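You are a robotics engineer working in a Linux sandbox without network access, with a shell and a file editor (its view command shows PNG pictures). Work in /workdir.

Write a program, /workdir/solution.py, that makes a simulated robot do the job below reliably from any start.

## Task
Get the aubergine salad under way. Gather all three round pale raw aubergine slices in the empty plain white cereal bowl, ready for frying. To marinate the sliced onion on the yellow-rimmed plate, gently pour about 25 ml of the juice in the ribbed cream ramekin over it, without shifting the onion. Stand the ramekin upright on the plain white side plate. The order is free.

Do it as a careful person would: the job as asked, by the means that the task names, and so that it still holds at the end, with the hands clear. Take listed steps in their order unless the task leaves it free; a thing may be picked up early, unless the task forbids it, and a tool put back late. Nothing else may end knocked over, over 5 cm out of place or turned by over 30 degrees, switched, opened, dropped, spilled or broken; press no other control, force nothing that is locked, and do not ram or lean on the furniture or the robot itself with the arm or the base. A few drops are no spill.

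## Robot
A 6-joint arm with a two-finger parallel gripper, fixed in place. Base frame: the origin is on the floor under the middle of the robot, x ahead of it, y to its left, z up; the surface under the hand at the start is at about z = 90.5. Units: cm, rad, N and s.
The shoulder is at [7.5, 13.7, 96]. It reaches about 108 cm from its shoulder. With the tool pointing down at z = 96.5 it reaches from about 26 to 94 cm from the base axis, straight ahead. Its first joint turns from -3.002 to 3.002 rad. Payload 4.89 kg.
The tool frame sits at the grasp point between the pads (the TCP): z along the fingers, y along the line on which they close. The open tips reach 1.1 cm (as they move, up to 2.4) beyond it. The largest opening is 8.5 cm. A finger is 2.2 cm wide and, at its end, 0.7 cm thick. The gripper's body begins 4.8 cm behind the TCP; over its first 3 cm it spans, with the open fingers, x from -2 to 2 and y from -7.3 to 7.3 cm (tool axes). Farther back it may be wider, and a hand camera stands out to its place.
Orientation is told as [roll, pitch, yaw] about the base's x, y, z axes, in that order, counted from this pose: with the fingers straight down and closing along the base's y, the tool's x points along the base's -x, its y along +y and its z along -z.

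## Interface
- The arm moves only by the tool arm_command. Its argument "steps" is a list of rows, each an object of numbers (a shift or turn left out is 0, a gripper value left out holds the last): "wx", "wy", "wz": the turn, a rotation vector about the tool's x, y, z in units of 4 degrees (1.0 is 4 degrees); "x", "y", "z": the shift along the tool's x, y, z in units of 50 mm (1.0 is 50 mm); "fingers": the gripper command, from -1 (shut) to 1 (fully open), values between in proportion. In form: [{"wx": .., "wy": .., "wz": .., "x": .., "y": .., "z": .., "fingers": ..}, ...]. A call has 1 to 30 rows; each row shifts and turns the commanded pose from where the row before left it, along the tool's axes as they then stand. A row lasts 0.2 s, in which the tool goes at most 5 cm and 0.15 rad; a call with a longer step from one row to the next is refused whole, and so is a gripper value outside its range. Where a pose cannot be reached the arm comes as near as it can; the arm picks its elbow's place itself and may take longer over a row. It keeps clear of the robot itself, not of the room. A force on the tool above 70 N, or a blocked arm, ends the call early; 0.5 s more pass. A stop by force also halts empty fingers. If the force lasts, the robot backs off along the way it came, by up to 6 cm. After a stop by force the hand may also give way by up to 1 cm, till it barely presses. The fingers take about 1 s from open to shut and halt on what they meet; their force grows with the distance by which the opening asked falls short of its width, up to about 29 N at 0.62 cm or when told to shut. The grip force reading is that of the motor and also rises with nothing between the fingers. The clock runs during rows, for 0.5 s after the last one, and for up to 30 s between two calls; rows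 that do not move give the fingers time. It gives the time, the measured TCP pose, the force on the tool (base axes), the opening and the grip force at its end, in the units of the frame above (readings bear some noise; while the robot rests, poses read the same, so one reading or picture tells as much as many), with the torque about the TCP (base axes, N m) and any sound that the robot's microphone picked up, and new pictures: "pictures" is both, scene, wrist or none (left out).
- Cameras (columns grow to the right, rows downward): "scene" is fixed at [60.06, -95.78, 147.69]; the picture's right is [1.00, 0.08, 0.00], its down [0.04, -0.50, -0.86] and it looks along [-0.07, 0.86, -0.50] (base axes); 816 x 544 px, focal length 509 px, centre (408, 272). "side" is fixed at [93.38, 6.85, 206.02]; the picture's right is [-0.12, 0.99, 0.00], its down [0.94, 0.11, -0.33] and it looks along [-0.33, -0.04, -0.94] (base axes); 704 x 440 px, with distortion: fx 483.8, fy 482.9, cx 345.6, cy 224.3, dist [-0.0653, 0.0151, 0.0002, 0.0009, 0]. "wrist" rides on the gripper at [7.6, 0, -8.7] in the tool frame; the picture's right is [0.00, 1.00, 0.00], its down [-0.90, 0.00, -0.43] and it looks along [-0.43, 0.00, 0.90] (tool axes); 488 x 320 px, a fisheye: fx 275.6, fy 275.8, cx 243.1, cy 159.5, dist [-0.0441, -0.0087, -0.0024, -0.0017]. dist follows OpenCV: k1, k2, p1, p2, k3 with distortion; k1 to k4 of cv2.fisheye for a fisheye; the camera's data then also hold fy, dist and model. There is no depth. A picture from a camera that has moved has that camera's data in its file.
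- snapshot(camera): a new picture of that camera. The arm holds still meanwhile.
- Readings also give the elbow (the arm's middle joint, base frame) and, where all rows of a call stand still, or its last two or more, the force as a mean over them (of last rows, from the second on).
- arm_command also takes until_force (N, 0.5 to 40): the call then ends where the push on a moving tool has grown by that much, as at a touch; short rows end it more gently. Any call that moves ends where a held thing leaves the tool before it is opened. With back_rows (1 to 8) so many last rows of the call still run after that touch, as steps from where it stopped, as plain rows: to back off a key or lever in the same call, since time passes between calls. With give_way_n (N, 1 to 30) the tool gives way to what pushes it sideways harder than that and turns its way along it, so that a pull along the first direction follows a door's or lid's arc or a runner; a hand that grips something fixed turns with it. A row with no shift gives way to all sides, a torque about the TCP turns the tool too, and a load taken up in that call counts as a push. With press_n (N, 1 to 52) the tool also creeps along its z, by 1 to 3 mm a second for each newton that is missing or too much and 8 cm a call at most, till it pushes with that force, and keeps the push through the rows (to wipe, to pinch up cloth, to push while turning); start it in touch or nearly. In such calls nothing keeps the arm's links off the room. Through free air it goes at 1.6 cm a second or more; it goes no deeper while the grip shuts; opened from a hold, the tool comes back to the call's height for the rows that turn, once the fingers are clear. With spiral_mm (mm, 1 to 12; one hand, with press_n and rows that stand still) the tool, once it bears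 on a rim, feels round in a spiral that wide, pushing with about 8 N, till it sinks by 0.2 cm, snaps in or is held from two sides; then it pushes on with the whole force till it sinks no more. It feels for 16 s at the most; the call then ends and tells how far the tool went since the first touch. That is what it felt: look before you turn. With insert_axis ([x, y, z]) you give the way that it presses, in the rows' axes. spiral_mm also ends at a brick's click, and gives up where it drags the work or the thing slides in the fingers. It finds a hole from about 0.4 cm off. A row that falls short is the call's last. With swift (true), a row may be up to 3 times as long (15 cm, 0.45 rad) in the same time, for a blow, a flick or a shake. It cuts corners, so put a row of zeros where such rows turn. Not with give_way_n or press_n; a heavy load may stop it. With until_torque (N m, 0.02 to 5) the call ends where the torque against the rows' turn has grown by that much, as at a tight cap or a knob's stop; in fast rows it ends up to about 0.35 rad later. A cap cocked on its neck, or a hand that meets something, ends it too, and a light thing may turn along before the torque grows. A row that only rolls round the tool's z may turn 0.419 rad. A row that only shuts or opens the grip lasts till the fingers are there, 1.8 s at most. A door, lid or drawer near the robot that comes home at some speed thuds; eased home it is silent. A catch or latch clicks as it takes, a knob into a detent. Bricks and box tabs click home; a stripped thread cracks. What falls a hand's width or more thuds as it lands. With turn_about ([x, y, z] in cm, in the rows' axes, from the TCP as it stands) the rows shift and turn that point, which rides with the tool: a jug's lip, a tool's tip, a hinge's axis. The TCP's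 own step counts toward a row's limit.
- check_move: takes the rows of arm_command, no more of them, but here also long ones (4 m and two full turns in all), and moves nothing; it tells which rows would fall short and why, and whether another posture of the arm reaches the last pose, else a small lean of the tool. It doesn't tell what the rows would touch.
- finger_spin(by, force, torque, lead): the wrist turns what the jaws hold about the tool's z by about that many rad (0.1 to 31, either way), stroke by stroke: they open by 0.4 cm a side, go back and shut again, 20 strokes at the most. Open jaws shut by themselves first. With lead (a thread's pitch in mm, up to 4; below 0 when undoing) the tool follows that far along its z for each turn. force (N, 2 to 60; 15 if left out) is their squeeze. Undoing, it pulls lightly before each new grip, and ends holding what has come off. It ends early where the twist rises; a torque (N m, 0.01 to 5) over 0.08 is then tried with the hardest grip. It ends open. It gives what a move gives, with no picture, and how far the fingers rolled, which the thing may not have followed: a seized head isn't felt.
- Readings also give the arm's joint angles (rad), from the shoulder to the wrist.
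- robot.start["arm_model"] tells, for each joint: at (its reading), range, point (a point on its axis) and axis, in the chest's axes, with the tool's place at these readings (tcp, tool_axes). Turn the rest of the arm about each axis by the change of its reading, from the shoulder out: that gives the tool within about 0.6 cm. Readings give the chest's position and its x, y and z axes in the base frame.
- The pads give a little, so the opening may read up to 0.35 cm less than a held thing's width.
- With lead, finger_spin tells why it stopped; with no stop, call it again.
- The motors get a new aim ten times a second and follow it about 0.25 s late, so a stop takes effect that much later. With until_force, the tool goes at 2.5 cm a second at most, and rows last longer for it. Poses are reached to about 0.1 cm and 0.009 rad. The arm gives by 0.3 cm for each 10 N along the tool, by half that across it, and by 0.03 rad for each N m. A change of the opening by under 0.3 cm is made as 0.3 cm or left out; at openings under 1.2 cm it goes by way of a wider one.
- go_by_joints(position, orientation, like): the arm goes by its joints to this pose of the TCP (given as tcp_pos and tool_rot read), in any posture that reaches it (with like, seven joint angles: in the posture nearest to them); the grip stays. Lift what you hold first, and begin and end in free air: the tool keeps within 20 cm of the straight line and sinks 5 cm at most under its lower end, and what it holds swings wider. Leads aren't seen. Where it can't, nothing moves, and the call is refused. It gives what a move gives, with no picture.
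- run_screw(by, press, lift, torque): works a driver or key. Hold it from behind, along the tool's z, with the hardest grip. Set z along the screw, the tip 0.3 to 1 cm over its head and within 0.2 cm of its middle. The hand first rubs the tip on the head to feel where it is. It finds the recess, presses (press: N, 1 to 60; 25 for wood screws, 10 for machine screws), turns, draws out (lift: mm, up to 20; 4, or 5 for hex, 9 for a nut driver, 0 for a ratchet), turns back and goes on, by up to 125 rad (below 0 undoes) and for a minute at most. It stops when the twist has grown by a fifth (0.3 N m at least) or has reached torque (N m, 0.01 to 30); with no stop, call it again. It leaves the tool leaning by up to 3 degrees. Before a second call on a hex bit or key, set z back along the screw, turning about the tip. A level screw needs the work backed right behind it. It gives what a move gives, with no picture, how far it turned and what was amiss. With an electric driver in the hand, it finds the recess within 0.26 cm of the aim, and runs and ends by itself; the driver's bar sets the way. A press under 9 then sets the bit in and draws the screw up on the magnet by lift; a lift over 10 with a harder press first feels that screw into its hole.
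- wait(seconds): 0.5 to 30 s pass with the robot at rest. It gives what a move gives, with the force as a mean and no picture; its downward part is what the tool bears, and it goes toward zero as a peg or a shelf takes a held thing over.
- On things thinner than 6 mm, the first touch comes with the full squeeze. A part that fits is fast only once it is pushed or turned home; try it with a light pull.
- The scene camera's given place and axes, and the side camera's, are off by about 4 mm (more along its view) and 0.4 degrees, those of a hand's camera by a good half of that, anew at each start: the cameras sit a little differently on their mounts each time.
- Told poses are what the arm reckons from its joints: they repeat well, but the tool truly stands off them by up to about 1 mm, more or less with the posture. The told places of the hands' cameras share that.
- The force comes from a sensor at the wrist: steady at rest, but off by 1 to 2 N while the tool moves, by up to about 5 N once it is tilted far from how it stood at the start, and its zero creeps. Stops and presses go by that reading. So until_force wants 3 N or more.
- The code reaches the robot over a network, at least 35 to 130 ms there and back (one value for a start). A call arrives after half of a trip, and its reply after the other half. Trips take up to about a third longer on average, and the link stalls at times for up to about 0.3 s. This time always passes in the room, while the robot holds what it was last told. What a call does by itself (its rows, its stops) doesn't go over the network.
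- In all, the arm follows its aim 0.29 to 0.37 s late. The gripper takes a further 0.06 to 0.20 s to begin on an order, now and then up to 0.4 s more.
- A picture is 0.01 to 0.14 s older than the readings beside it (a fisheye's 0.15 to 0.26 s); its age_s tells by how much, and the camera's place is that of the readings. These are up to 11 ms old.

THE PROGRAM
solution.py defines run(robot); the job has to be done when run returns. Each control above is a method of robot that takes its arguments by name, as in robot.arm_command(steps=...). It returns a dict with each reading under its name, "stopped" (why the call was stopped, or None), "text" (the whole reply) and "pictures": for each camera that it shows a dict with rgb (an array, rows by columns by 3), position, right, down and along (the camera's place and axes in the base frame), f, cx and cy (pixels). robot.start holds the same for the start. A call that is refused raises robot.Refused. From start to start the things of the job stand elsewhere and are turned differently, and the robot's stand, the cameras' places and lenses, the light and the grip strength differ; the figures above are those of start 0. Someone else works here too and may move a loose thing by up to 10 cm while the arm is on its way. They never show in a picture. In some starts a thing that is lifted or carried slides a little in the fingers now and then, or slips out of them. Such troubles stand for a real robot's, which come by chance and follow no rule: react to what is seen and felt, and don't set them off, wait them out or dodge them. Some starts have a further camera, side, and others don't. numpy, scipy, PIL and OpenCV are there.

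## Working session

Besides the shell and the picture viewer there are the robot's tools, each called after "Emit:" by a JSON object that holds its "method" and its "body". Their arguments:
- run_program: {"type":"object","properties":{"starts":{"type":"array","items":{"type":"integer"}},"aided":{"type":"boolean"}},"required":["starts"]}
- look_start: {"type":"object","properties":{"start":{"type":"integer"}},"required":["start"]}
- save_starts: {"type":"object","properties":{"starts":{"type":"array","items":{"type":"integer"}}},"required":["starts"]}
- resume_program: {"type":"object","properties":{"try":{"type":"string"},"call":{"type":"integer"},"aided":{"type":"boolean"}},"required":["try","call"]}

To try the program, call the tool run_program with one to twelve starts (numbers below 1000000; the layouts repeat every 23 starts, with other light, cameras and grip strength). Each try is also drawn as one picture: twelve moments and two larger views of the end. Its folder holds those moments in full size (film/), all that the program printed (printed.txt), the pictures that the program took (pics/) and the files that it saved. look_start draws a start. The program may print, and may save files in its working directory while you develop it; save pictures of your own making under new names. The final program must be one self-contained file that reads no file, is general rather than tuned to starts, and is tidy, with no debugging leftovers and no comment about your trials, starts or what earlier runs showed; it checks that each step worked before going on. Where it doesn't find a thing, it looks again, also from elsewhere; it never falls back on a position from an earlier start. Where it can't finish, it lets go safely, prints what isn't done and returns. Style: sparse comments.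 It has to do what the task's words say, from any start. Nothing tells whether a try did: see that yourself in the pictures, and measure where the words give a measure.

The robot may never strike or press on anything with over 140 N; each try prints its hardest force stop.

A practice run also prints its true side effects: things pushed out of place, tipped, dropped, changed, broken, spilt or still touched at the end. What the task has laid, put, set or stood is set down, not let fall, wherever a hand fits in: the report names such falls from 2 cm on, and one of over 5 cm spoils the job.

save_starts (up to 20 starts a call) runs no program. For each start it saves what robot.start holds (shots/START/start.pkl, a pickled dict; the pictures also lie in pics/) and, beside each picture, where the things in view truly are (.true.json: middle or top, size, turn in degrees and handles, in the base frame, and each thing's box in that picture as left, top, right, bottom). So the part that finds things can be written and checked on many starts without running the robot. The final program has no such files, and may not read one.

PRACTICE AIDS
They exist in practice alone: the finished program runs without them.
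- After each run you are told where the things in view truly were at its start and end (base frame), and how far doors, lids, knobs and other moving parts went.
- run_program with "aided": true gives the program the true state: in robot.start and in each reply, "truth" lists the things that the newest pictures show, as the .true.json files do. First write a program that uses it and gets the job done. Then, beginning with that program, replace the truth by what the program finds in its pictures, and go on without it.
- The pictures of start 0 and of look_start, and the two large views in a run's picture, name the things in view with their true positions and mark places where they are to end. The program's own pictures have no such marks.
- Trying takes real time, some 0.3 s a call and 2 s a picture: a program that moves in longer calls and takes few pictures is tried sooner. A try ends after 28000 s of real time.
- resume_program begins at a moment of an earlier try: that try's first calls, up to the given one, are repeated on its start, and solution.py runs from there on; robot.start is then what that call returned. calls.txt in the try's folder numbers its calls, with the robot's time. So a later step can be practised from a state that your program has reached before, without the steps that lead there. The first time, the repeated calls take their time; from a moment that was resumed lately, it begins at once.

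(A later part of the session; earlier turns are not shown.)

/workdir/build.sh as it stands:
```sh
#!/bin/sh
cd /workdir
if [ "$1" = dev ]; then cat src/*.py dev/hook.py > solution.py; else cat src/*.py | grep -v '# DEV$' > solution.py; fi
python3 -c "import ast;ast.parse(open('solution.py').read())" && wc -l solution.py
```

```bash
cd /workdir; cat src/f_job.py
```

```text
# ---------------------------------------------------------------- the job

LOOKOUTS = [(54, -25, 127), (54, 8, 127), (70, 20, 123), (54, 40, 127)]
MORE_LOOKOUTS = [(45, 52, 118), (42, 22, 116), (42, -5, 116), (45, -40, 118), (68, -18, 118), (72, 6, 118),
                 (66, 32, 118)]
OVER_DISHES = COUNTER + DISHES['bowl'].height + 1.3
CUP_HEIGHT = DISHES['ramekin'].height
PLATE_FLOOR, BOWL_FLOOR = COUNTER + 0.5, COUNTER + 0.7
PINCH_OPENING = 2.4
DRIP_SPOT = np.array([0.7, -3.7])
POUR_LAG = 0.02


class Cook:
    def __init__(self, robot):
        self.arm = Arm(robot)
        self.dishes, self.slices, self.misses = {}, [], []
        self.held = self.home = None
        self.gathered = self.lost_over_bowl = 0
        self.cup = self.first_hold = None
        self.poured_ml, self.tilt_error = 0.0, POUR_LAG
        self.ml_before_pour = None

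    # ------------------------------------------------------------ getting about

    def look(self):
        """A view without the held thing in it."""
        view = self.arm.look()
        if self.held == 'ramekin':
            self.follow_slide(view)
            return view.without(self.held_cup().hull())
        if self.held == 'slice':
            return view.without(view.tcp + view.rot[:, 2] * (tip_reach(self.arm.opening) - 0.5) + 2.8 * spokes(16))
        return view

    def travel(self, tcp, rot, opening=None):
        """Up, across above the tallest dish, and down."""
        arm = self.arm
        hang, step = {None: (4.0, 4.8), 'slice': (2.4, 3.0), 'ramekin': (5.3, 2.4)}[self.held]
        if gap(tcp, arm.tcp) > 2.5:
            height = OVER_DISHES + hang
            if arm.tcp[2] < height - 0.5:
                arm.move(at(arm.tcp, height), step=step / 2)
            if tcp[2] < height - 0.5:
                arm.move(at(tcp, height), rot, step, opening)
        arm.move(tcp, rot, step / 2 if gap(tcp, arm.tcp) < 2.5 else step, opening)

    def survey(self, enough, near=None, at_least=1):
        """Looks over the counter, first round about near, until enough() holds."""
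        spots = LOOKOUTS[::-1 if self.arm.tcp[1] > LOOKOUTS[1][1] else 1] + MORE_LOOKOUTS
        if near is not None:
            spots.insert(0, at(unit(near) * np.clip(np.hypot(*near) - 3, 40, 78), 115))
        quality, sightings = {}, []
        for count, spot in enumerate(spots, 1):
            if self.held == 'ramekin':
                self.travel(np.array(spot, float), self.cup_pose(UP, 0.0)[1])
            else:
                self.travel(np.array(spot, float), turn([0, 1, 0], 0.15) @ DOWN, None if self.held else OPEN)
            view = self.look()
            for kind in DISHES:
                found = find_dish(view, kind)
                if found and found[1] > quality.get(kind, 0):
                    self.dishes[kind], quality[kind] = found
            sightings += [(gap(seen.xy, view.eye), seen) for seen in self.slices_in(view)]
            self.slices = []
            for distance, seen in sorted(sightings, key=lambda sighting: sighting[0]):
                in_dish = any(gap(seen.xy, xy) < DISHES[kind].radius - 1 for kind, xy in self.dishes.items())
                known = any(gap(seen.xy, other.xy) < 3.5 for other in self.slices)
                if distance < 50 and np.hypot(*seen.xy) < REACH and not in_dish and not known:
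                    self.slices.append(seen)
            print('  survey', self.dishes, [s.xy for s in self.slices])  # DEV
            if count >= at_least and enough():
                return True
        return False

    def spot(self, view, kind):
        """Takes that dish's place from a close view; tells how far it is from where it was believed to be."""
        before = self.dishes[kind]
        if kind == 'ramekin':
            cup = find_cup(view, before)
            found = cup and [cup.top[:2]]
        else:
            found = find_dish(view, kind, before)
        print('  spot', kind, before, found)  # DEV
        if not found:
            return np.inf
        self.dishes[kind] = found[0]
        return gap(found[0], before)

    def place_of(self, kind, lost=False):
        near = self.dishes.pop(kind) if lost else None
        if kind not in self.dishes and not self.survey(lambda: kind in self.dishes, near):
            raise Unfinished(f'the {kind} is nowhere to be seen')
        return self.dishes[kind]

    def hover(self, kind, pose, opening=None):
        """Goes to pose(middle of that dish) and follows the dish until a look from there, or two from afar, agree."""
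        lost, place = False, None
        for _ in range(6):
            before, place = place, self.place_of(kind, lost)
            unmoved = lost and gap(place, before) < 0.8
            self.travel(*pose(place), opening)
            off = self.spot(self.look(), kind)
            lost = off == np.inf
            if off < 1.2 or (lost and unmoved):
                return
        raise Unfinished(f'the {kind} cannot be made out')

    def roomy_rot(self, points, liked, aim, leans=(0.0,)):
        """The hand's turn, near the liked yaw and leaning least, that keeps points(turn) off the things round aim."""
        things = [(xy, *DISHES[kind]) for kind, xy in self.dishes.items()]
        things += [(other.xy, SLICE_AXES[0] / 2, SLICE_THICKNESS) for other in self.slices]
        things = [thing for thing in things if gap(thing[0], aim) > 3]
        in_range = np.clip(np.arctan2(aim[1], aim[0]) - 0.25 + np.linspace(-2.7, 2.7, 63), -3.1, 3.1)
        yaws, leans = (grid.ravel() for grid in np.meshgrid(np.r_[np.arctan(np.tan(liked)), in_range], leans))
        rots = [turn(UP, yaw) @ DOWN @ turn([0, -1, 0], lean) for yaw, lean in zip(yaws, leans)]
        gaps = np.array([room(points(rot), things) for rot in rots])
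        cost = 0.6 * abs(np.sin(yaws - liked)) + 0.01 * abs(yaws) + 0.3 * (abs(yaws) > 1.6) + 10 * leans
        best = np.argmax(3 * np.minimum(gaps, 0.5) + np.minimum(gaps, 1.4) - cost)
        print('  roomy', round(yaws[best], 2), leans[best], round(gaps[best], 2))  # DEV
        if gaps[best] < -0.2:
            raise Retry('there is no room for the fingers')
        return rots[best]

    def back_off(self):
        """Rises with empty fingers, opened no wider than is needed to leave what lies between them."""
        arm = self.arm
        self.held = self.cup = arm.still_holds = None
        if arm.tcp[2] < OVER_DISHES + 3:
            arm.grip(np.clip(arm.opening + 0.5, PINCH_OPENING, OPEN))
            arm.move(arm.tcp + arm.rot[:, 2] / arm.rot[2, 2] * (OVER_DISHES + 5 - arm.tcp[2]), step=2.0)

    # ------------------------------------------------------------ slices

    def slices_in(self, view, area=None):
        for kind, xy in self.dishes.items():
            radius, height = DISHES[kind]
            view = view.without(np.concatenate([at(xy, COUNTER + height) + radius * spokes(24),
                                                at(xy, COUNTER) + radius / 2 * spokes(12)]))
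        return find_slices(view, area)

    def misses_at(self, seen):
        return sum(gap(seen.xy, xy) < 2 for xy in self.misses)

    def all_slices_known(self):
        return self.gathered + sum(self.misses_at(seen) < 2 for seen in self.slices) >= SLICE_COUNT

    def slice_grip(self, target):
        """Across the slice's narrow side if there is room and a line of sight, and another way after a miss."""
        def needs(rot):
            tcp = over_slice(target, rot, 2.2)
            sight = np.linspace(at(target.xy, COUNTER + 1) + rot[:, 0], tcp + rot @ EYE, 20)
            return np.concatenate([hand_points(tcp, rot, 6.0), sight])

        liked = target.yaw + (0.0, 0.0, 0.4, -0.4, 1.57)[self.misses_at(target) % 5]
        rot = self.roomy_rot(needs, liked, target.xy, (0.0, 0.07, 0.14, 0.21, 0.28))
        return rot, width_across(target, rot) + 1.5

    def refind(self, view, target, reach):
        found = self.slices_in(view, around(target.xy, reach))
        if not found:
            raise Retry('it is not where it was')
        return min(found, key=lambda seen: gap(seen.xy, target.xy))

    def close_lightly(self, width):
        """The flesh dents easily and the fingers make no small steps, so each tighter grip starts from wide open."""
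        felt = 0.0
        for asked in np.arange(width - 0.09, SLICE_AXES[1] - 0.55, -0.035):
            self.arm.grip(asked)
            before, felt = felt, self.arm.mean_squeeze()
            if felt > 0.8 or (felt > 0.5 and before > 0.35):
                return
            self.arm.grip(asked + 1.5)
        raise Retry('the fingers closed on nothing')

    def take_slice(self, target):
        arm = self.arm
        for _ in range(4):
            rot, opening = self.slice_grip(target)
            self.travel(over_slice(target, rot, 13.1), rot, opening)
            view, before = self.look(), target
            for kind in [kind for kind, xy in self.dishes.items() if gap(xy, target.xy) < DISHES[kind].radius + 12]:
                self.spot(view, kind)
            target = self.refind(view, target, 12)
            if gap(target.xy, before.xy) < 1.5:
                break
        self.slices = [other for other in self.slices if gap(other.xy, target.xy) > 3]
        rot, opening = self.slice_grip(target)
        arm.move(over_slice(target, rot, 10.6), rot, 3.0, opening)
        if arm.lower(over_slice(target, rot, tip_reach(opening) + 1.4), rot):
            raise Retry('something is in the way of the fingers')
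        before, target = target, self.refind(self.look(), target, 3)
        print('  slice', target)  # DEV
        if gap(target.xy, before.xy) > 1.0:
            raise Retry('it is not between the fingers')
        width = width_across(target, rot)
        arm.move(over_slice(target, rot, tip_reach(opening) + 1.4), rot, 0.5)
        if arm.lower(over_slice(target, rot, tip_reach(width) + 0.1), rot, 0.15, 4):
            raise Retry('the fingers met something')
        self.close_lightly(width)
        self.held, self.home = 'slice', arm.tcp.copy()
        for kind, xy in self.dishes.items():  # out from under any brim
            self.home[:2] += unit(target.xy - xy) * max(0.0, DISHES[kind].radius + 3.4 - gap(target.xy, xy))
        arm.still_holds = lambda: arm.squeeze > 0.25 or slice_in_fingers(arm.look())
        arm.move(self.home + 2 * UP, step=0.6)

    def lay_slice(self):
        arm = self.arm
        rot = turn(UP, np.clip(yaw_of(arm.rot), -1.6, 1.6)) @ DOWN
        pile = SLICE_THICKNESS * (self.gathered + self.lost_over_bowl)
        height = BOWL_FLOOR + pile + tip_reach(arm.opening) + 0.5
        for _ in range(4):
            self.hover('bowl', lambda xy: (at(xy, OVER_DISHES + 2.6), rot))
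            middle = self.dishes['bowl']
            arm.move(at(middle, arm.tcp[2]), rot, 1.0)
            if not arm.lower(at(middle, height + 0.8), rot, force=4):
                arm.lower(at(middle, height), rot, 0.1, 3)
            if arm.tcp[2] < height + 1.5:
                break
            arm.move(at(arm.tcp, OVER_DISHES + 2.6), step=1.0)
        else:
            raise Unfinished('the way into the bowl is blocked')
        arm.grip(arm.opening + 0.9)
        self.held, laid = None, arm.tcp - tip_reach(arm.opening) * UP
        arm.move(at(laid, OVER_DISHES + 5), step=2.0)
        view = self.look()
        bowl = self.place_of('bowl', lost=self.spot(view, 'bowl') == np.inf)
        print('  laid', laid, bowl)  # DEV
        if gap(laid, bowl) > 4 or not slice_lies_at(view, laid):
            self.lost_over_bowl += 1
            raise Retry('it does not show in the bowl')

    def gather_slices(self):
        for _ in range(5 * SLICE_COUNT):
            if not self.slices:
                self.survey(self.all_slices_known, at_least=len(LOOKOUTS))
            if not self.slices:
                break
            order = [(self.misses_at(seen), gap(seen.xy, self.arm.tcp)) for seen in self.slices]
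            target = self.slices.pop(order.index(min(order)))
            try:
                self.take_slice(target)
                self.lay_slice()
                self.gathered += 1
            except Retry as why:
                print(f'A slice: {why}; looking again.')
                self.misses.append(target.xy)
                if self.held and 'bowl' in self.dishes and gap(self.arm.tcp, self.dishes['bowl']) < 12:
                    self.lost_over_bowl += 1
                self.back_off()
                self.survey(self.all_slices_known, self.arm.tcp[:2])
        if self.slices or self.gathered + self.lost_over_bowl < SLICE_COUNT:
            raise Unfinished(f'{self.gathered} laid in, {len(self.slices)} seen on the counter')
        if self.gathered < SLICE_COUNT:
            print('A slice was lost over the bowl, and none is left on the counter.')

    # ------------------------------------------------------------ ramekin

    def held_cup(self):
        return self.cup.moved(self.arm.rot, self.arm.tcp)

    def keep_in_hand(self, cup):
        self.cup = cup.moved(self.arm.rot.T, -self.arm.rot.T @ self.arm.tcp)

    def hold(self):
        """How much of the ramekin's wall is between the fingers."""
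        return tip_reach(self.arm.opening) - self.cup.top[2] - Cup.WALL * self.cup.axis[1]

    def follow_slide(self, view):
        slide = slide_of(view, self.held_cup())
        print('  slide', round(slide, 2), 'hold', round(self.hold(), 2))  # DEV
        if slide > 0.33:
            self.cup.top[2] += slide

    def cup_pose(self, top, tilt):
        """The tool's pose that has the held ramekin's mouth at top and tips it away from the fingers."""
        axis = DOWN @ self.cup.axis
        rot = turn([1, 0, 0], tilt) @ turn(unit(np.cross(axis, UP)), np.arccos(np.clip(axis[2], -1, 1))) @ DOWN
        return top - rot @ self.cup.top, rot

    def take_ramekin(self):
        """Pinches the ramekin's wall, with the finger tips above the juice."""
        arm = self.arm

        def over_wall(xy, z):
            def needs(rot):
                return hand_points(at(xy, COUNTER + CUP_HEIGHT) + rot[:, 1] * Cup.WALL, rot, PINCH_OPENING)

            rot = self.roomy_rot(needs, 0.0, xy)
            return at(xy, z) + rot[:, 1] * Cup.WALL, rot

        self.hover('ramekin', lambda xy: over_wall(xy, OVER_DISHES + 4), PINCH_OPENING)
        xy = self.dishes['ramekin']
        on_plate = gap(xy, self.dishes.get('side plate', (0, 0))) < 6
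        rim = (PLATE_FLOOR if on_plate else COUNTER) + CUP_HEIGHT
        above, rot = over_wall(xy, rim + tip_reach(PINCH_OPENING) + 0.8)
        arm.move(at(above, OVER_DISHES + 2.5), rot, 2.0)
        if arm.lower(above, rot):
            raise Retry('something is in the way of the fingers')
        cup = find_cup(self.look(), xy)
        if cup is None:
            raise Retry('it is not where it was')
        print('  standing', cup.top, np.degrees(cup.axis)[:2], round(cup.depth, 3))  # DEV
        self.dishes['ramekin'] = cup.top[:2]
        wall = cup.top + rot[:, 1] * Cup.WALL
        if gap(wall, arm.tcp) > 1.2:
            raise Retry('it is not under the fingers')
        # The rim's known height tells how far the camera is off along the fingers.
        arm.eye_error = np.clip(arm.eye_error + cup.top[2] - rim, -0.9, 0.9)
        arm.move(at(wall, arm.tcp[2]), rot, 0.5)
        if arm.lower(at(wall, rim - np.clip(cup.depth - 0.35, 1.3, 2.5) + tip_reach(0.6)), rot, 0.3, 4):
            raise Retry('the fingers met something')
        arm.grip(0.0)
        if not 0.25 < arm.opening < 1.0:
            raise Retry('the fingers did not close on the wall')
        self.keep_in_hand(Cup(at(cup.top, rim), UP, cup.depth))
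        self.cup.top[1] = -Cup.WALL
        self.held, self.home = 'ramekin', self.held_cup().top
        arm.still_holds = lambda: arm.opening > 0.2
        self.first_hold = self.hold()
        del self.dishes['ramekin']
        arm.move(arm.tcp + 1.8 * UP, step=0.4)

    def set_down(self, floor):
        """Lowers the ramekin, level, till it stands on a floor at that height, and lets go; False if blocked."""
        arm = self.arm
        top = at(self.held_cup().top, floor + CUP_HEIGHT)
        if self.held_cup().top[2] > top[2] + 1.4:
            arm.lower(*self.cup_pose(top + 1.2 * UP, 0.0), 0.3, 4)
        for _ in range(3):
            if not arm.lower(*self.cup_pose(top - 1.0 * UP, 0.0), 0.09, 3.5):
                raise Unfinished('nothing bears the ramekin there')
            self.look()
            print('  touch', self.held_cup().top[2] - top[2])  # DEV
            if self.held_cup().top[2] < top[2] + 0.45:
                break
        else:
            arm.move(arm.tcp + 2 * UP, step=0.5)
            return False
        self.dishes['ramekin'] = self.held_cup().top[:2]
        arm.grip(PINCH_OPENING)
        self.held = self.cup = None
        arm.move(at(arm.tcp, OVER_DISHES + 4), step=1.0)
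        return True

    def with_ramekin(self, step):
        for _ in range(8):
            try:
                if self.held != 'ramekin':
                    self.take_ramekin()
                return step()
            except Retry as why:
                print(f'The ramekin: {why}; looking again.')
                if self.held == 'ramekin':
                    self.dishes['ramekin'] = self.held_cup().top[:2]
                self.back_off()
        raise Unfinished('the ramekin cannot be kept hold of')

    def measure_juice(self):
        """The juice in the held ramekin, read against the dark counter where it was picked up."""
        for height in (1.8, 3.0, 5.0):
            self.travel(*self.cup_pose(self.home + height * UP, 0.0))
            self.arm.wait(0.8)
            view = self.arm.look()
            self.follow_slide(view)
            known = self.held_cup()
            fits = [fit_cup(view, Cup(known.top, known.axis, known.depth + more), 0.5, 0.1) for more in (0.0, 0.5)]
            cup, hits = max(fits, key=lambda fit: fit[1].sum())
            print('  measure', view.rot.T @ (cup.top - view.tcp), np.degrees(view.rot.T @ cup.axis)[:2], round(cup.depth, 3), hits, juice_ml(cup.depth, cup.lean()))  # DEV
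            if hits.min() > 0.5:
                self.keep_in_hand(cup)
                return juice_ml(cup.depth, cup.lean())
        raise Unfinished("the juice's level cannot be read")

    def pour_pose(self, plate, tilt):
        """The juice runs down the outer wall and leaves by the foot, which stays close over the heap's low side."""
        foot = at(plate + DRIP_SPOT, COUNTER + 3.3 + 1.5 * max(0.0, 1 - tilt / 0.45))
        return self.cup_pose(foot + turn([1, 0, 0], tilt) @ [0.0, Cup.FOOT, Cup.FOOT_DEPTH], tilt)

    def tip(self, plate, tilt, degrees_a_row):
        now = self.held_cup().tilt()
        rows = 1 + int(abs(np.degrees(tilt - now)) / degrees_a_row)
        stopped = self.arm.follow([self.pour_pose(plate, t) for t in np.linspace(now, tilt, rows + 1)[1:]])
        if stopped:
            raise Unfinished(stopped)

    def pour(self, left_ml, amount):
        """One thin, unbroken stream, since a long trickle loosens the heap; gives the tilt, or None if held back."""
        begin, end = (brim_tilt(ml) + self.tilt_error for ml in (left_ml, left_ml - amount))
        self.hover('onion plate', lambda xy: self.pour_pose(xy, 0.0))
        plate, reached = self.dishes['onion plate'], None
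        self.ml_before_pour = left_ml
        self.tip(plate, begin - 0.11, 2.0)
        self.spot(self.look(), 'onion plate')
        if self.hold() > 1.05 and gap(self.dishes['onion plate'], plate) < 2:
            self.tip(plate, end, 0.6)
            self.arm.wait(1.0)
            reached = self.held_cup().tilt()
        self.tip(plate, 0.0, 2.5)
        return reached

    def pour_portion(self):
        """Pours a little short, reads the level, and tops up with the tilt corrected by what came out."""
        tilt = None
        for _ in range(10):
            left = self.measure_juice()
            if self.ml_before_pour is not None:
                self.poured_ml += self.ml_before_pour - left
                self.ml_before_pour = None
            if tilt is not None:
                self.tilt_error += np.clip(tilt - brim_tilt(left) - self.tilt_error, -0.08, 0.08)
                print('  poured', self.poured_ml, 'tilt', np.degrees(tilt), 'error', np.degrees(self.tilt_error))  # DEV
                tilt = None
            if self.hold() < self.first_hold - 0.45 and self.set_down(COUNTER):
                print('The ramekin slid in the fingers; taking it anew.')
                self.take_ramekin()
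            elif self.poured_ml < PORTION - 3.5:
                tilt = self.pour(left, PORTION - 1.0 - self.poured_ml)
            else:
                break
        if abs(self.poured_ml - PORTION) > 0.25 * PORTION:
            raise Unfinished(f'{self.poured_ml:.0f} ml were poured')

    def stand_on_plate(self):
        for attempt in range(4):
            self.hover('side plate', lambda xy: self.cup_pose(at(xy, COUNTER + CUP_HEIGHT + 4.0), 0.0))
            plate = self.dishes['side plate']
            self.arm.lower(*self.cup_pose(at(plate, PLATE_FLOOR + CUP_HEIGHT + 1.3), 0.0), 0.3, 4)
            off = self.spot(self.look(), 'side plate')
            if (off < 1.5 or (attempt and off == np.inf)) and self.set_down(PLATE_FLOOR):
                break
        else:
            raise Unfinished('the way down to the plate is blocked')
        view = self.look()
        cup = find_cup(view, self.dishes['ramekin'])
        if cup is None:
            raise Unfinished('it is not seen to stand upright there')
        self.spot(view.without(cup.hull()), 'side plate')
        print('  placed', cup.top, np.degrees(cup.lean()), self.dishes['side plate'])  # DEV
        if gap(cup.top, self.dishes['side plate']) > 3:
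            raise Retry('it is off the middle of the plate')

    def let_go(self):
        """Puts back whatever is held and rises."""
        arm = self.arm
        try:
            if self.held == 'ramekin':
                top = self.held_cup().top
                arm.move(*self.cup_pose(at(top, max(top[2], OVER_DISHES + CUP_HEIGHT)), 0.0), 1.0)
                self.travel(*self.cup_pose(self.home + 2 * UP, 0.0))
                if not self.set_down(self.home[2] - CUP_HEIGHT):
                    arm.lower(arm.tcp - 4 * UP, step=0.1, force=3.5)
            elif self.held == 'slice':
                self.travel(self.home + 2 * UP, arm.rot)
                arm.lower(self.home, step=0.2)
        except (Retry, Unfinished, arm.robot.Refused) as why:
            print(f'Putting it back failed: {why}.')
        self.back_off()


def run(robot):
    cook = Cook(robot)
    needed = {'ramekin', 'bowl', 'side plate', 'onion plate'}
    steps = [
        ('the counter is not looked over',
         lambda: cook.survey(lambda: needed <= set(cook.dishes) and cook.all_slices_known(), at_least=len(LOOKOUTS))),
        ('the slices are not all in the bowl', cook.gather_slices),
        ('the onion has not had its juice', lambda: cook.with_ramekin(cook.pour_portion)),
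        ('the ramekin is not on the side plate', lambda: cook.with_ramekin(cook.stand_on_plate)),
        ('the hand is not drawn back', lambda: cook.travel(np.array(LOOKOUTS[0], float), DOWN, OPEN)),
    ]
    for lack, step in steps:
        try:
            step()
        except (Unfinished, robot.Refused) as why:
            print(f'Not done: {lack} ({why}).')
            cook.let_go()
    print(f'{cook.gathered} slices laid in the bowl, {cook.poured_ml:.1f} ml of juice poured.')
```

```bash
cd /workdir; ./build.sh dev; tail -30 solution.py
```

```text
1086 solution.py
            r = getattr(s.r, name)(**k)
            s.n += 1
            who = '>'.join(f.name for f in _tb.extract_stack()[:-1] if f.name in vars(Cook) and f.name not in ('with_ramekin', 'gather_slices'))
            if name == 'snapshot':
                _LOG.append(dict(tag=who.replace('>look', '').split('>')[-1], who=who, cam=k['camera'], pic=r['pictures'][k['camera']],
                                 state={a: b for a, b in s.last.items() if a != 'pictures'}, truth=r.get('truth'), call=s.n))
                print(f'#{s.n} pic {len(_LOG) - 1} {who}')
            elif name == 'check_move':
                print(f'#{s.n} check', r)
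            else:
                s.last = r
                odd = 'reach' in r['text'] or r['stopped']
                if name != 'wait' or odd:
                    print(f"#{s.n} t{r['time_s']} {who} n{len(k.get('steps', []))} p{r['tcp_pos']} r{r['tool_rot']} F{r['force']} w{r['gripper_width']} g{r['finger_force']}",
                          ('STOP ' + str(r['stopped'])[:150]) if r['stopped'] else '', r['text'][:200] if 'reach' in r['text'] else '')
                if 'sound' in r['text'] or 'heard' in r['text']:
                    print('   TEXT', r['text'].replace('\n', ' | ')[:600])
            return r
        return call


_run = run


def run(robot):
    try:
        _run(_Spy(robot))
    finally:
        _pickle.dump(_LOG, open('log.pkl', 'wb'))
        open('trace.txt', 'w').write('\n'.join(_TRACE) + '\n')
```

Emit:
{"method": "run_program", "body": {"starts": [75,76,77,78,79,80,81,82,83,84,85,86]}}

```text
start 75: the program ran to its end; ended at 268 s after 168 calls; force stops 0; side effects: none; picture: runs/038_start75/film.png
truly, at the start (base frame, cm): raw aubergine slice middle [60.1, 22.4, 90.8], turned 72.0 degrees; cereal bowl middle [52.6, 43.8, 93.9], turned 160.0 degrees; raw aubergine slice middle [67.4, 23.3, 90.8], turned -2.0 degrees; raw aubergine slice middle [45.5, 23.0, 90.8], turned -70.0 degrees; ramekin middle [58.5, 0.2, 92.8], turned 2.0 degrees; yellow-rimmed plate middle [82.8, -2.2, 91.8], turned -90.0 degrees; side plate middle [55.7, -20.6, 91.5], turned -88.0 degrees; onion sliver middle [77.0, -2.0, 91.7], turned 69.0 degrees; outer onion layer middle [78.1, -1.1, 92.0], turned 100.0 degrees; outer onion layer middle [78.0, -4.8, 91.9], turned -48.0 degrees; red onion piece middle [79.3, 0.5, 92.1], turned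 -123.0 degrees; inner onion layer middle [79.9, 1.7, 92.1], turned -48.0 degrees; middle onion layer middle [80.0, 1.8, 92.1], turned -47.0 degrees; outer onion layer middle [80.2, 1.9, 92.2], turned -47.0 degrees; inner onion layer middle [81.2, -2.5, 92.8], turned -64.0 degrees; outer onion layer middle [80.4, -5.7, 92.1], turned 41.0 degrees
truly, at the end (base frame, cm): raw aubergine slice middle [52.7, 44.0, 91.6], turned 73.0 degrees; cereal bowl middle [52.6, 43.8, 93.9], turned 160.0 degrees; raw aubergine slice middle [53.0, 43.8, 92.7], turned -4.0 degrees; raw aubergine slice middle [52.7, 43.6, 92.1], turned -71.0 degrees; ramekin middle [55.6, -20.6, 93.4], turned 2.0 degrees; yellow-rimmed plate middle [82.8, -2.2, 91.8], turned -90.0 degrees; side plate middle [55.7, -20.6, 91.5], turned -88.0 degrees
truly, parts that move: top drawer slides from 0 (shut) to 475 (open) mm: 0 at the start, 0 to 0 on the way, 0 at the end
3 slices laid in the bowl, 24.3 ml of juice poured.

start 76: the program ran to its end; ended at 277 s after 162 calls; force stops 0; side effects: none; picture: runs/038_start76/film.png
truly, at the start (base frame, cm): raw aubergine slice middle [60.6, 24.3, 90.8], turned -64.0 degrees; cereal bowl middle [58.3, 46.6, 93.9], turned 172.0 degrees; raw aubergine slice middle [45.0, 25.1, 90.8], turned -100.0 degrees; raw aubergine slice middle [48.3, 33.5, 90.8], turned -95.0 degrees; ramekin middle [52.0, 9.2, 92.8], turned -151.0 degrees; yellow-rimmed plate middle [77.8, 7.8, 91.8], turned -90.0 degrees; side plate middle [51.5, -35.3, 91.5], turned 165.0 degrees
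truly, at the end (base frame, cm): raw aubergine slice middle [58.1, 46.8, 92.1], turned -66.0 degrees; cereal bowl middle [58.3, 46.6, 93.9], turned 172.0 degrees; raw aubergine slice middle [58.3, 46.5, 92.7], turned -101.0 degrees; raw aubergine slice middle [58.3, 46.4, 91.6], turned -98.0 degrees; ramekin middle [51.5, -35.4, 93.4], turned -156.0 degrees; yellow-rimmed plate middle [77.8, 7.8, 91.8], turned -90.0 degrees; side plate middle [51.5, -35.3, 91.5], turned 165.0 degrees; tongs middle [78.6, -27.6, 92.0], turned -2.0 degrees; teaspoon middle [75.0, -21.5, 91.2], turned 3.0 degrees
3 slices laid in the bowl, 24.1 ml of juice poured.

start 77: the program ran to its end; ended at 265 s after 170 calls; force stops 0; side effects: none; picture: runs/038_start77/film.png
truly, at the start (base frame, cm): raw aubergine slice middle [49.2, 35.3, 90.8], turned 42.0 degrees; cereal bowl middle [65.9, 43.9, 93.9], turned 47.0 degrees; raw aubergine slice middle [46.1, 0.0, 90.8], turned 142.0 degrees; raw aubergine slice middle [48.3, 11.2, 90.8], turned 17.0 degrees; ramekin middle [59.2, -1.6, 92.8], turned -122.0 degrees; yellow-rimmed plate middle [82.8, 2.8, 91.8], turned -90.0 degrees; side plate middle [56.9, -38.0, 91.5], turned 167.0 degrees; outer onion layer middle [78.6, -2.1, 91.5], turned 126.0 degrees; outer onion layer middle [78.0, 0.2, 91.9], turned -48.0 degrees; outer onion layer middle [77.0, 1.7, 91.5], turned -35.0 degrees; middle onion layer middle [80.4, -1.0, 92.1], turned 41.0 degrees; outer onion layer middle [78.1, 3.9, 92.0], turned 100.0 degrees; outer onion layer middle [80.4, -0.7, 92.1], turned 41.0 degrees; inner onion layer middle [81.2, 2.5, 92.8], turned -64.0 degrees; middle onion layer middle [81.5, 2.4, 92.8], turned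 -64.0 degrees; outer onion layer middle [81.8, 2.4, 92.8], turned -64.0 degrees
truly, at the end (base frame, cm): raw aubergine slice middle [65.8, 44.0, 91.6], turned 58.0 degrees; cereal bowl middle [65.9, 43.9, 93.9], turned 47.0 degrees; raw aubergine slice middle [65.9, 44.0, 92.7], turned 141.0 degrees; raw aubergine slice middle [65.8, 44.0, 92.1], turned 14.0 degrees; ramekin middle [56.9, -38.1, 93.4], turned -126.0 degrees; yellow-rimmed plate middle [82.8, 2.8, 91.8], turned -90.0 degrees; side plate middle [56.9, -38.0, 91.5], turned 167.0 degrees
truly, parts that move: top drawer slides from 0 (shut) to 475 (open) mm: 0 at the start, 0 to 0 on the way, 0 at the end; second drawer slides from 0 (shut) to 475 (open) mm: 0 at the start, 0 to 0 on the way, 0 at the end
A slice: it is not where it was; looking again.
3 slices laid in the bowl, 23.9 ml of juice poured.

start 78: the program ran to its end; ended at 290 s after 181 calls; force stops 0; side effects: none; picture: runs/038_start78/film.png
truly, at the start (base frame, cm): raw aubergine slice middle [40.9, 29.3, 90.8], turned 76.0 degrees; cereal bowl middle [45.2, 45.4, 93.9], turned -8.0 degrees; raw aubergine slice middle [57.3, 18.7, 90.8], turned 101.0 degrees; raw aubergine slice middle [59.7, 39.8, 90.8], turned -63.0 degrees; ramekin middle [45.3, 5.8, 92.8], turned 48.0 degrees; yellow-rimmed plate middle [77.8, 7.8, 91.8], turned -90.0 degrees; side plate middle [50.5, -27.4, 91.5], turned 84.0 degrees
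truly, at the end (base frame, cm): raw aubergine slice middle [45.3, 45.2, 92.7], turned 75.0 degrees; cereal bowl middle [45.2, 45.4, 93.9], turned -8.0 degrees; raw aubergine slice middle [44.9, 45.4, 91.6], turned 98.0 degrees; raw aubergine slice middle [45.0, 45.3, 92.1], turned -70.0 degrees; ramekin middle [50.5, -27.4, 93.4], turned 50.0 degrees; yellow-rimmed plate middle [77.8, 7.8, 91.8], turned -90.0 degrees; side plate middle [50.5, -27.4, 91.5], turned 84.0 degrees; tongs middle [78.6, -27.6, 92.0], turned -2.0 degrees; teaspoon middle [75.0, -21.5, 91.2], turned 3.0 degrees
A slice: it is not between the fingers; looking again.
3 slices laid in the bowl, 21.8 ml of juice poured.

start 79: the program ran to its end; ended at 264 s after 162 calls; force stops 0; side effects: none; picture: runs/038_start79/film.png
truly, at the start (base frame, cm): raw aubergine slice middle [54.6, 16.8, 90.8], turned 175.0 degrees; cereal bowl middle [47.1, 44.0, 93.9], turned 132.0 degrees; raw aubergine slice middle [50.2, 8.8, 90.8], turned -133.0 degrees; raw aubergine slice middle [43.8, 18.1, 90.8], turned 121.0 degrees; ramekin middle [47.2, -19.2, 92.8], turned -80.0 degrees; yellow-rimmed plate middle [77.8, -2.2, 91.8], turned -90.0 degrees; side plate middle [50.2, -38.4, 91.5], turned 167.0 degrees; teaspoon middle [75.0, -31.5, 91.2], turned 3.0 degrees; tongs middle [78.7, -37.6, 92.0], turned -2.0 degrees; middle onion layer middle [72.7, -4.9, 91.9], turned -48.0 degrees; outer onion layer middle [73.0, -4.8, 91.9], turned -48.0 degrees; inner onion layer middle [75.5, -6.3, 92.1], turned 41.0 degrees; middle onion layer middle [75.4, -6.0, 92.1], turned 41.0 degrees; serving spoon middle [78.0, -26.0, 91.6], turned 0.0 degrees; outer onion layer middle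 [75.4, -5.7, 92.1], turned 41.0 degrees; onion heart middle [77.7, -6.4, 92.3], turned -99.0 degrees
truly, at the end (base frame, cm): raw aubergine slice middle [47.0, 44.0, 91.6], turned 173.0 degrees; cereal bowl middle [47.1, 44.0, 93.9], turned 132.0 degrees; raw aubergine slice middle [46.9, 44.1, 92.7], turned -135.0 degrees; raw aubergine slice middle [47.1, 44.1, 92.1], turned 119.0 degrees; ramekin middle [50.2, -38.3, 93.4], turned -82.0 degrees; yellow-rimmed plate middle [77.8, -2.2, 91.8], turned -90.0 degrees; side plate middle [50.2, -38.4, 91.5], turned 167.0 degrees; teaspoon middle [75.0, -31.5, 91.2], turned 3.0 degrees; tongs middle [78.7, -37.6, 92.0], turned -2.0 degrees; middle onion layer middle [72.7, -4.8, 91.9], turned -48.0 degrees; outer onion layer middle [73.0, -4.8, 91.9], turned -48.0 degrees
truly, parts that move: top drawer slides from 0 (shut) to 475 (open) mm: 0 at the start, 0 to 0 on the way, 0 at the end; second drawer slides from 0 (shut) to 475 (open) mm: 0 at the start, 0 to 0 on the way, 0 at the end
3 slices laid in the bowl, 22.7 ml of juice poured.

start 80: the program ran to its end; ended at 276 s after 168 calls; force stops 0; side effects: none; picture: runs/038_start80/film.png
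truly, at the start (base frame, cm): raw aubergine slice middle [60.6, 9.7, 90.8], turned -133.0 degrees; cereal bowl middle [56.4, 40.2, 93.9], turned -92.0 degrees; raw aubergine slice middle [61.4, 22.6, 90.8], turned 11.0 degrees; raw aubergine slice middle [46.3, 25.0, 90.8], turned -85.0 degrees; ramekin middle [43.9, 1.3, 92.8], turned 64.0 degrees; yellow-rimmed plate middle [77.8, 2.8, 91.8], turned -90.0 degrees; side plate middle [46.9, -24.2, 91.5], turned 129.0 degrees
truly, at the end (base frame, cm): raw aubergine slice middle [56.6, 40.5, 91.6], turned -135.0 degrees; cereal bowl middle [56.4, 40.2, 93.9], turned -92.0 degrees; raw aubergine slice middle [56.8, 40.3, 92.7], turned 8.0 degrees; raw aubergine slice middle [56.7, 39.8, 92.1], turned -86.0 degrees; ramekin middle [47.0, -24.1, 93.4], turned 65.0 degrees; yellow-rimmed plate middle [77.8, 2.8, 91.8], turned -90.0 degrees; side plate middle [46.9, -24.2, 91.5], turned 129.0 degrees; teaspoon middle [75.0, -26.5, 91.2], turned 3.0 degrees; tongs middle [78.6, -32.6, 92.0], turned -2.0 degrees
truly, parts that move: top drawer slides from 0 (shut) to 475 (open) mm: 0 at the start, 0 to 0 on the way, 0 at the end
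3 slices laid in the bowl, 21.8 ml of juice poured.

start 81: the program ran to its end; ended at 297 s after 179 calls; force stops 0; side effects: none; picture: runs/038_start81/film.png
truly, at the start (base frame, cm): raw aubergine slice middle [60.6, 16.2, 90.8], turned 105.0 degrees; cereal bowl middle [67.1, 38.0, 93.9], turned 54.0 degrees; raw aubergine slice middle [50.4, 24.8, 90.8], turned -86.0 degrees; raw aubergine slice middle [51.4, 0.9, 90.8], turned 158.0 degrees; ramekin middle [69.3, -9.2, 92.8], turned 74.0 degrees; yellow-rimmed plate middle [87.8, -2.2, 91.8], turned -90.0 degrees; side plate middle [61.2, -34.3, 91.5], turned 78.0 degrees
truly, at the end (base frame, cm): raw aubergine slice middle [67.0, 37.8, 92.7], turned 103.0 degrees; cereal bowl middle [67.1, 38.0, 93.9], turned 54.0 degrees; raw aubergine slice middle [67.0, 37.9, 92.1], turned -88.0 degrees; raw aubergine slice middle [67.3, 37.8, 91.6], turned 156.0 degrees; ramekin middle [61.2, -34.4, 93.4], turned 77.0 degrees; yellow-rimmed plate middle [87.8, -2.2, 91.8], turned -90.0 degrees; side plate middle [61.2, -34.3, 91.5], turned 78.0 degrees
truly, parts that move: top drawer slides from 0 (shut) to 475 (open) mm: 0 at the start, 0 to 0 on the way, 0 at the end
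3 slices laid in the bowl, 24.6 ml of juice poured.

start 82: the program ran to its end; ended at 263 s after 166 calls; force stops 0; side effects: none; picture: runs/038_start82/film.png
truly, at the start (base frame, cm): raw aubergine slice middle [50.7, 10.1, 90.8], turned 44.0 degrees; cereal bowl middle [59.4, 45.9, 93.9], turned -38.0 degrees; raw aubergine slice middle [68.6, 26.6, 90.8], turned 51.0 degrees; raw aubergine slice middle [58.5, 18.5, 90.8], turned -179.0 degrees; ramekin middle [50.3, -0.2, 92.8], turned -179.0 degrees; yellow-rimmed plate middle [87.8, 2.8, 91.8], turned -90.0 degrees; side plate middle [59.5, -35.0, 91.5], turned -105.0 degrees
truly, at the end (base frame, cm): raw aubergine slice middle [59.4, 45.8, 92.7], turned 46.0 degrees; cereal bowl middle [59.4, 45.9, 93.9], turned -38.0 degrees; raw aubergine slice middle [59.5, 45.9, 91.6], turned 50.0 degrees; raw aubergine slice middle [59.2, 46.0, 92.1], turned 180.0 degrees; ramekin middle [59.4, -35.1, 93.4], turned -180.0 degrees; yellow-rimmed plate middle [87.8, 2.8, 91.8], turned -90.0 degrees; side plate middle [59.5, -35.0, 91.5], turned -105.0 degrees
truly, parts that move: top drawer slides from 0 (shut) to 475 (open) mm: 0 at the start, 0 to 0 on the way, 0 at the end
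3 slices laid in the bowl, 28.5 ml of juice poured.

start 83: the program ran to its end; ended at 317 s after 211 calls; force stops 0; side effects: none; picture: runs/038_start83/film.png
truly, at the start (base frame, cm): raw aubergine slice middle [58.6, 24.0, 90.8], turned -177.0 degrees; cereal bowl middle [54.2, 38.3, 93.9], turned 82.0 degrees; raw aubergine slice middle [48.6, 14.4, 90.8], turned -59.0 degrees; raw aubergine slice middle [45.6, 22.2, 90.8], turned 147.0 degrees; ramekin middle [51.3, 3.5, 92.8], turned 115.0 degrees; yellow-rimmed plate middle [82.8, 2.8, 91.8], turned -90.0 degrees; side plate middle [55.5, -33.0, 91.5], turned -165.0 degrees
truly, at the end (base frame, cm): raw aubergine slice middle [54.3, 38.3, 91.6], turned 180.0 degrees; cereal bowl middle [54.2, 38.3, 93.9], turned 82.0 degrees; raw aubergine slice middle [54.4, 38.2, 92.7], turned -64.0 degrees; raw aubergine slice middle [54.3, 38.4, 92.1], turned 145.0 degrees; ramekin middle [55.4, -32.9, 93.4], turned 116.0 degrees; yellow-rimmed plate middle [82.8, 2.8, 91.8], turned -90.0 degrees; side plate middle [55.5, -33.0, 91.5], turned -165.0 degrees
truly, parts that move: top drawer slides from 0 (shut) to 475 (open) mm: 0 at the start, 0 to 0 on the way, 0 at the end
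A slice: it is not where it was; looking again.
3 slices laid in the bowl, 25.4 ml of juice poured.

start 84: the program ran to its end; ended at 273 s after 174 calls; force stops 0; side effects: none; picture: runs/038_start84/film.png
truly, at the start (base frame, cm): raw aubergine slice middle [47.5, 31.9, 90.8], turned 135.0 degrees; cereal bowl middle [52.2, 50.7, 93.9], turned -67.0 degrees; raw aubergine slice middle [62.2, 26.3, 90.8], turned 146.0 degrees; raw aubergine slice middle [52.3, 18.8, 90.8], turned 46.0 degrees; ramekin middle [63.2, -7.4, 92.8], turned 93.0 degrees; yellow-rimmed plate middle [82.8, -2.2, 91.8], turned -90.0 degrees; side plate middle [52.9, -28.4, 91.5], turned 155.0 degrees; outer onion layer middle [77.0, -3.3, 91.5], turned -35.0 degrees; outer onion layer middle [78.1, -1.1, 92.0], turned 100.0 degrees; outer onion layer middle [78.0, -4.8, 91.9], turned -48.0 degrees; outer onion layer middle [78.6, -7.0, 91.5], turned 126.0 degrees; red onion piece middle [79.3, 0.5, 92.1], turned -123.0 degrees; outer onion layer middle [80.4, -5.7, 92.1], turned 41.0 degrees; middle onion layer middle [80.4, -6.0, 92.1], turned 41.0 degrees; inner onion layer middle [81.2, -2.5, 92.8], turned -64.0 degrees; onion heart middle [79.6, 1.7, 92.0], turned -48.0 degrees
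truly, at the end (base frame, cm): raw aubergine slice middle [52.3, 50.9, 91.6], turned 134.0 degrees; cereal bowl middle [52.2, 50.7, 93.9], turned -67.0 degrees; raw aubergine slice middle [52.5, 50.9, 92.1], turned 136.0 degrees; raw aubergine slice middle [51.9, 50.9, 92.7], turned 44.0 degrees; ramekin middle [53.0, -28.4, 93.4], turned 92.0 degrees; yellow-rimmed plate middle [82.8, -2.2, 91.8], turned -90.0 degrees; side plate middle [52.9, -28.4, 91.5], turned 155.0 degrees
truly, parts that move: top drawer slides from 0 (shut) to 475 (open) mm: 0 at the start, 0 to 0 on the way, 0 at the end
A slice: it is not where it was; looking again.
3 slices laid in the bowl, 23.9 ml of juice poured.

start 85: the program ran to its end; ended at 293 s after 180 calls; force stops 0; side effects: none; picture: runs/038_start85/film.png
truly, at the start (base frame, cm): raw aubergine slice middle [43.9, 17.3, 90.8], turned 135.0 degrees; cereal bowl middle [44.7, 45.0, 93.9], turned 9.0 degrees; raw aubergine slice middle [42.7, 7.1, 90.8], turned -145.0 degrees; raw aubergine slice middle [51.6, 30.8, 90.8], turned 55.0 degrees; ramekin middle [56.9, 13.3, 92.8], turned -121.0 degrees; yellow-rimmed plate middle [77.8, 7.8, 91.8], turned -90.0 degrees; side plate middle [45.3, -11.1, 91.5], turned 175.0 degrees; fried aubergine slice middle [74.0, 26.6, 92.3], turned -44.0 degrees; fried aubergine slice middle [74.0, 25.3, 92.0], turned -73.0 degrees; outer onion layer middle [73.1, 8.9, 92.0], turned 100.0 degrees; fried aubergine slice middle [76.2, 25.5, 93.6], turned 170.0 degrees; outer onion layer middle [72.9, 10.2, 91.4], turned 145.0 degrees; red onion piece middle [74.3, 10.5, 92.1], turned -123.0 degrees; fried aubergine strip middle [74.4, 29.8, 93.2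], turned -106.0 degrees; fried aubergine strip middle [76.9, 25.8, 93.9], turned 142.0 degrees; inner onion layer middle [74.9, 11.7, 92.1], turned -48.0 degrees
truly, at the end (base frame, cm): raw aubergine slice middle [44.7, 45.3, 92.7], turned 134.0 degrees; cereal bowl middle [44.7, 45.0, 93.9], turned 9.0 degrees; raw aubergine slice middle [44.4, 45.0, 91.6], turned -147.0 degrees; raw aubergine slice middle [44.5, 44.8, 92.1], turned 56.0 degrees; ramekin middle [45.3, -11.1, 93.4], turned -122.0 degrees; yellow-rimmed plate middle [77.8, 7.8, 91.8], turned -90.0 degrees; side plate middle [45.3, -11.1, 91.5], turned 175.0 degrees; tongs middle [78.6, -27.6, 92.0], turned -2.0 degrees; teaspoon middle [75.0, -21.5, 91.2], turned 3.0 degrees
truly, parts that move: top drawer slides from 0 (shut) to 475 (open) mm: 0 at the start, 0 to 0 on the way, 0 at the end
3 slices laid in the bowl, 23.6 ml of juice poured.

start 86: the program ran to its end; ended at 277 s after 169 calls; force stops 0; side effects: none; picture: runs/038_start86/film.png
truly, at the start (base frame, cm): raw aubergine slice middle [70.8, 27.3, 90.8], turned -83.0 degrees; cereal bowl middle [62.4, 53.5, 93.9], turned -65.0 degrees; raw aubergine slice middle [49.6, 11.1, 90.8], turned 18.0 degrees; raw aubergine slice middle [52.8, -1.5, 90.8], turned 112.0 degrees; ramekin middle [68.5, 9.0, 92.8], turned -129.0 degrees; yellow-rimmed plate middle [87.8, 2.8, 91.8], turned -90.0 degrees; side plate middle [58.8, -38.8, 91.5], turned 154.0 degrees
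truly, at the end (base frame, cm): raw aubergine slice middle [62.4, 53.4, 91.6], turned -85.0 degrees; cereal bowl middle [62.4, 53.5, 93.9], turned -65.0 degrees; raw aubergine slice middle [62.5, 53.4, 92.1], turned 15.0 degrees; raw aubergine slice middle [62.4, 53.4, 92.7], turned 110.0 degrees; ramekin middle [58.8, -38.7, 93.4], turned -128.0 degrees; yellow-rimmed plate middle [87.8, 2.8, 91.8], turned -90.0 degrees; side plate middle [58.8, -38.8, 91.5], turned 154.0 degrees
truly, parts that move: top drawer slides from 0 (shut) to 475 (open) mm: 0 at the start, 0 to 0 on the way, 0 at the end
3 slices laid in the bowl, 24.8 ml of juice poured.
```

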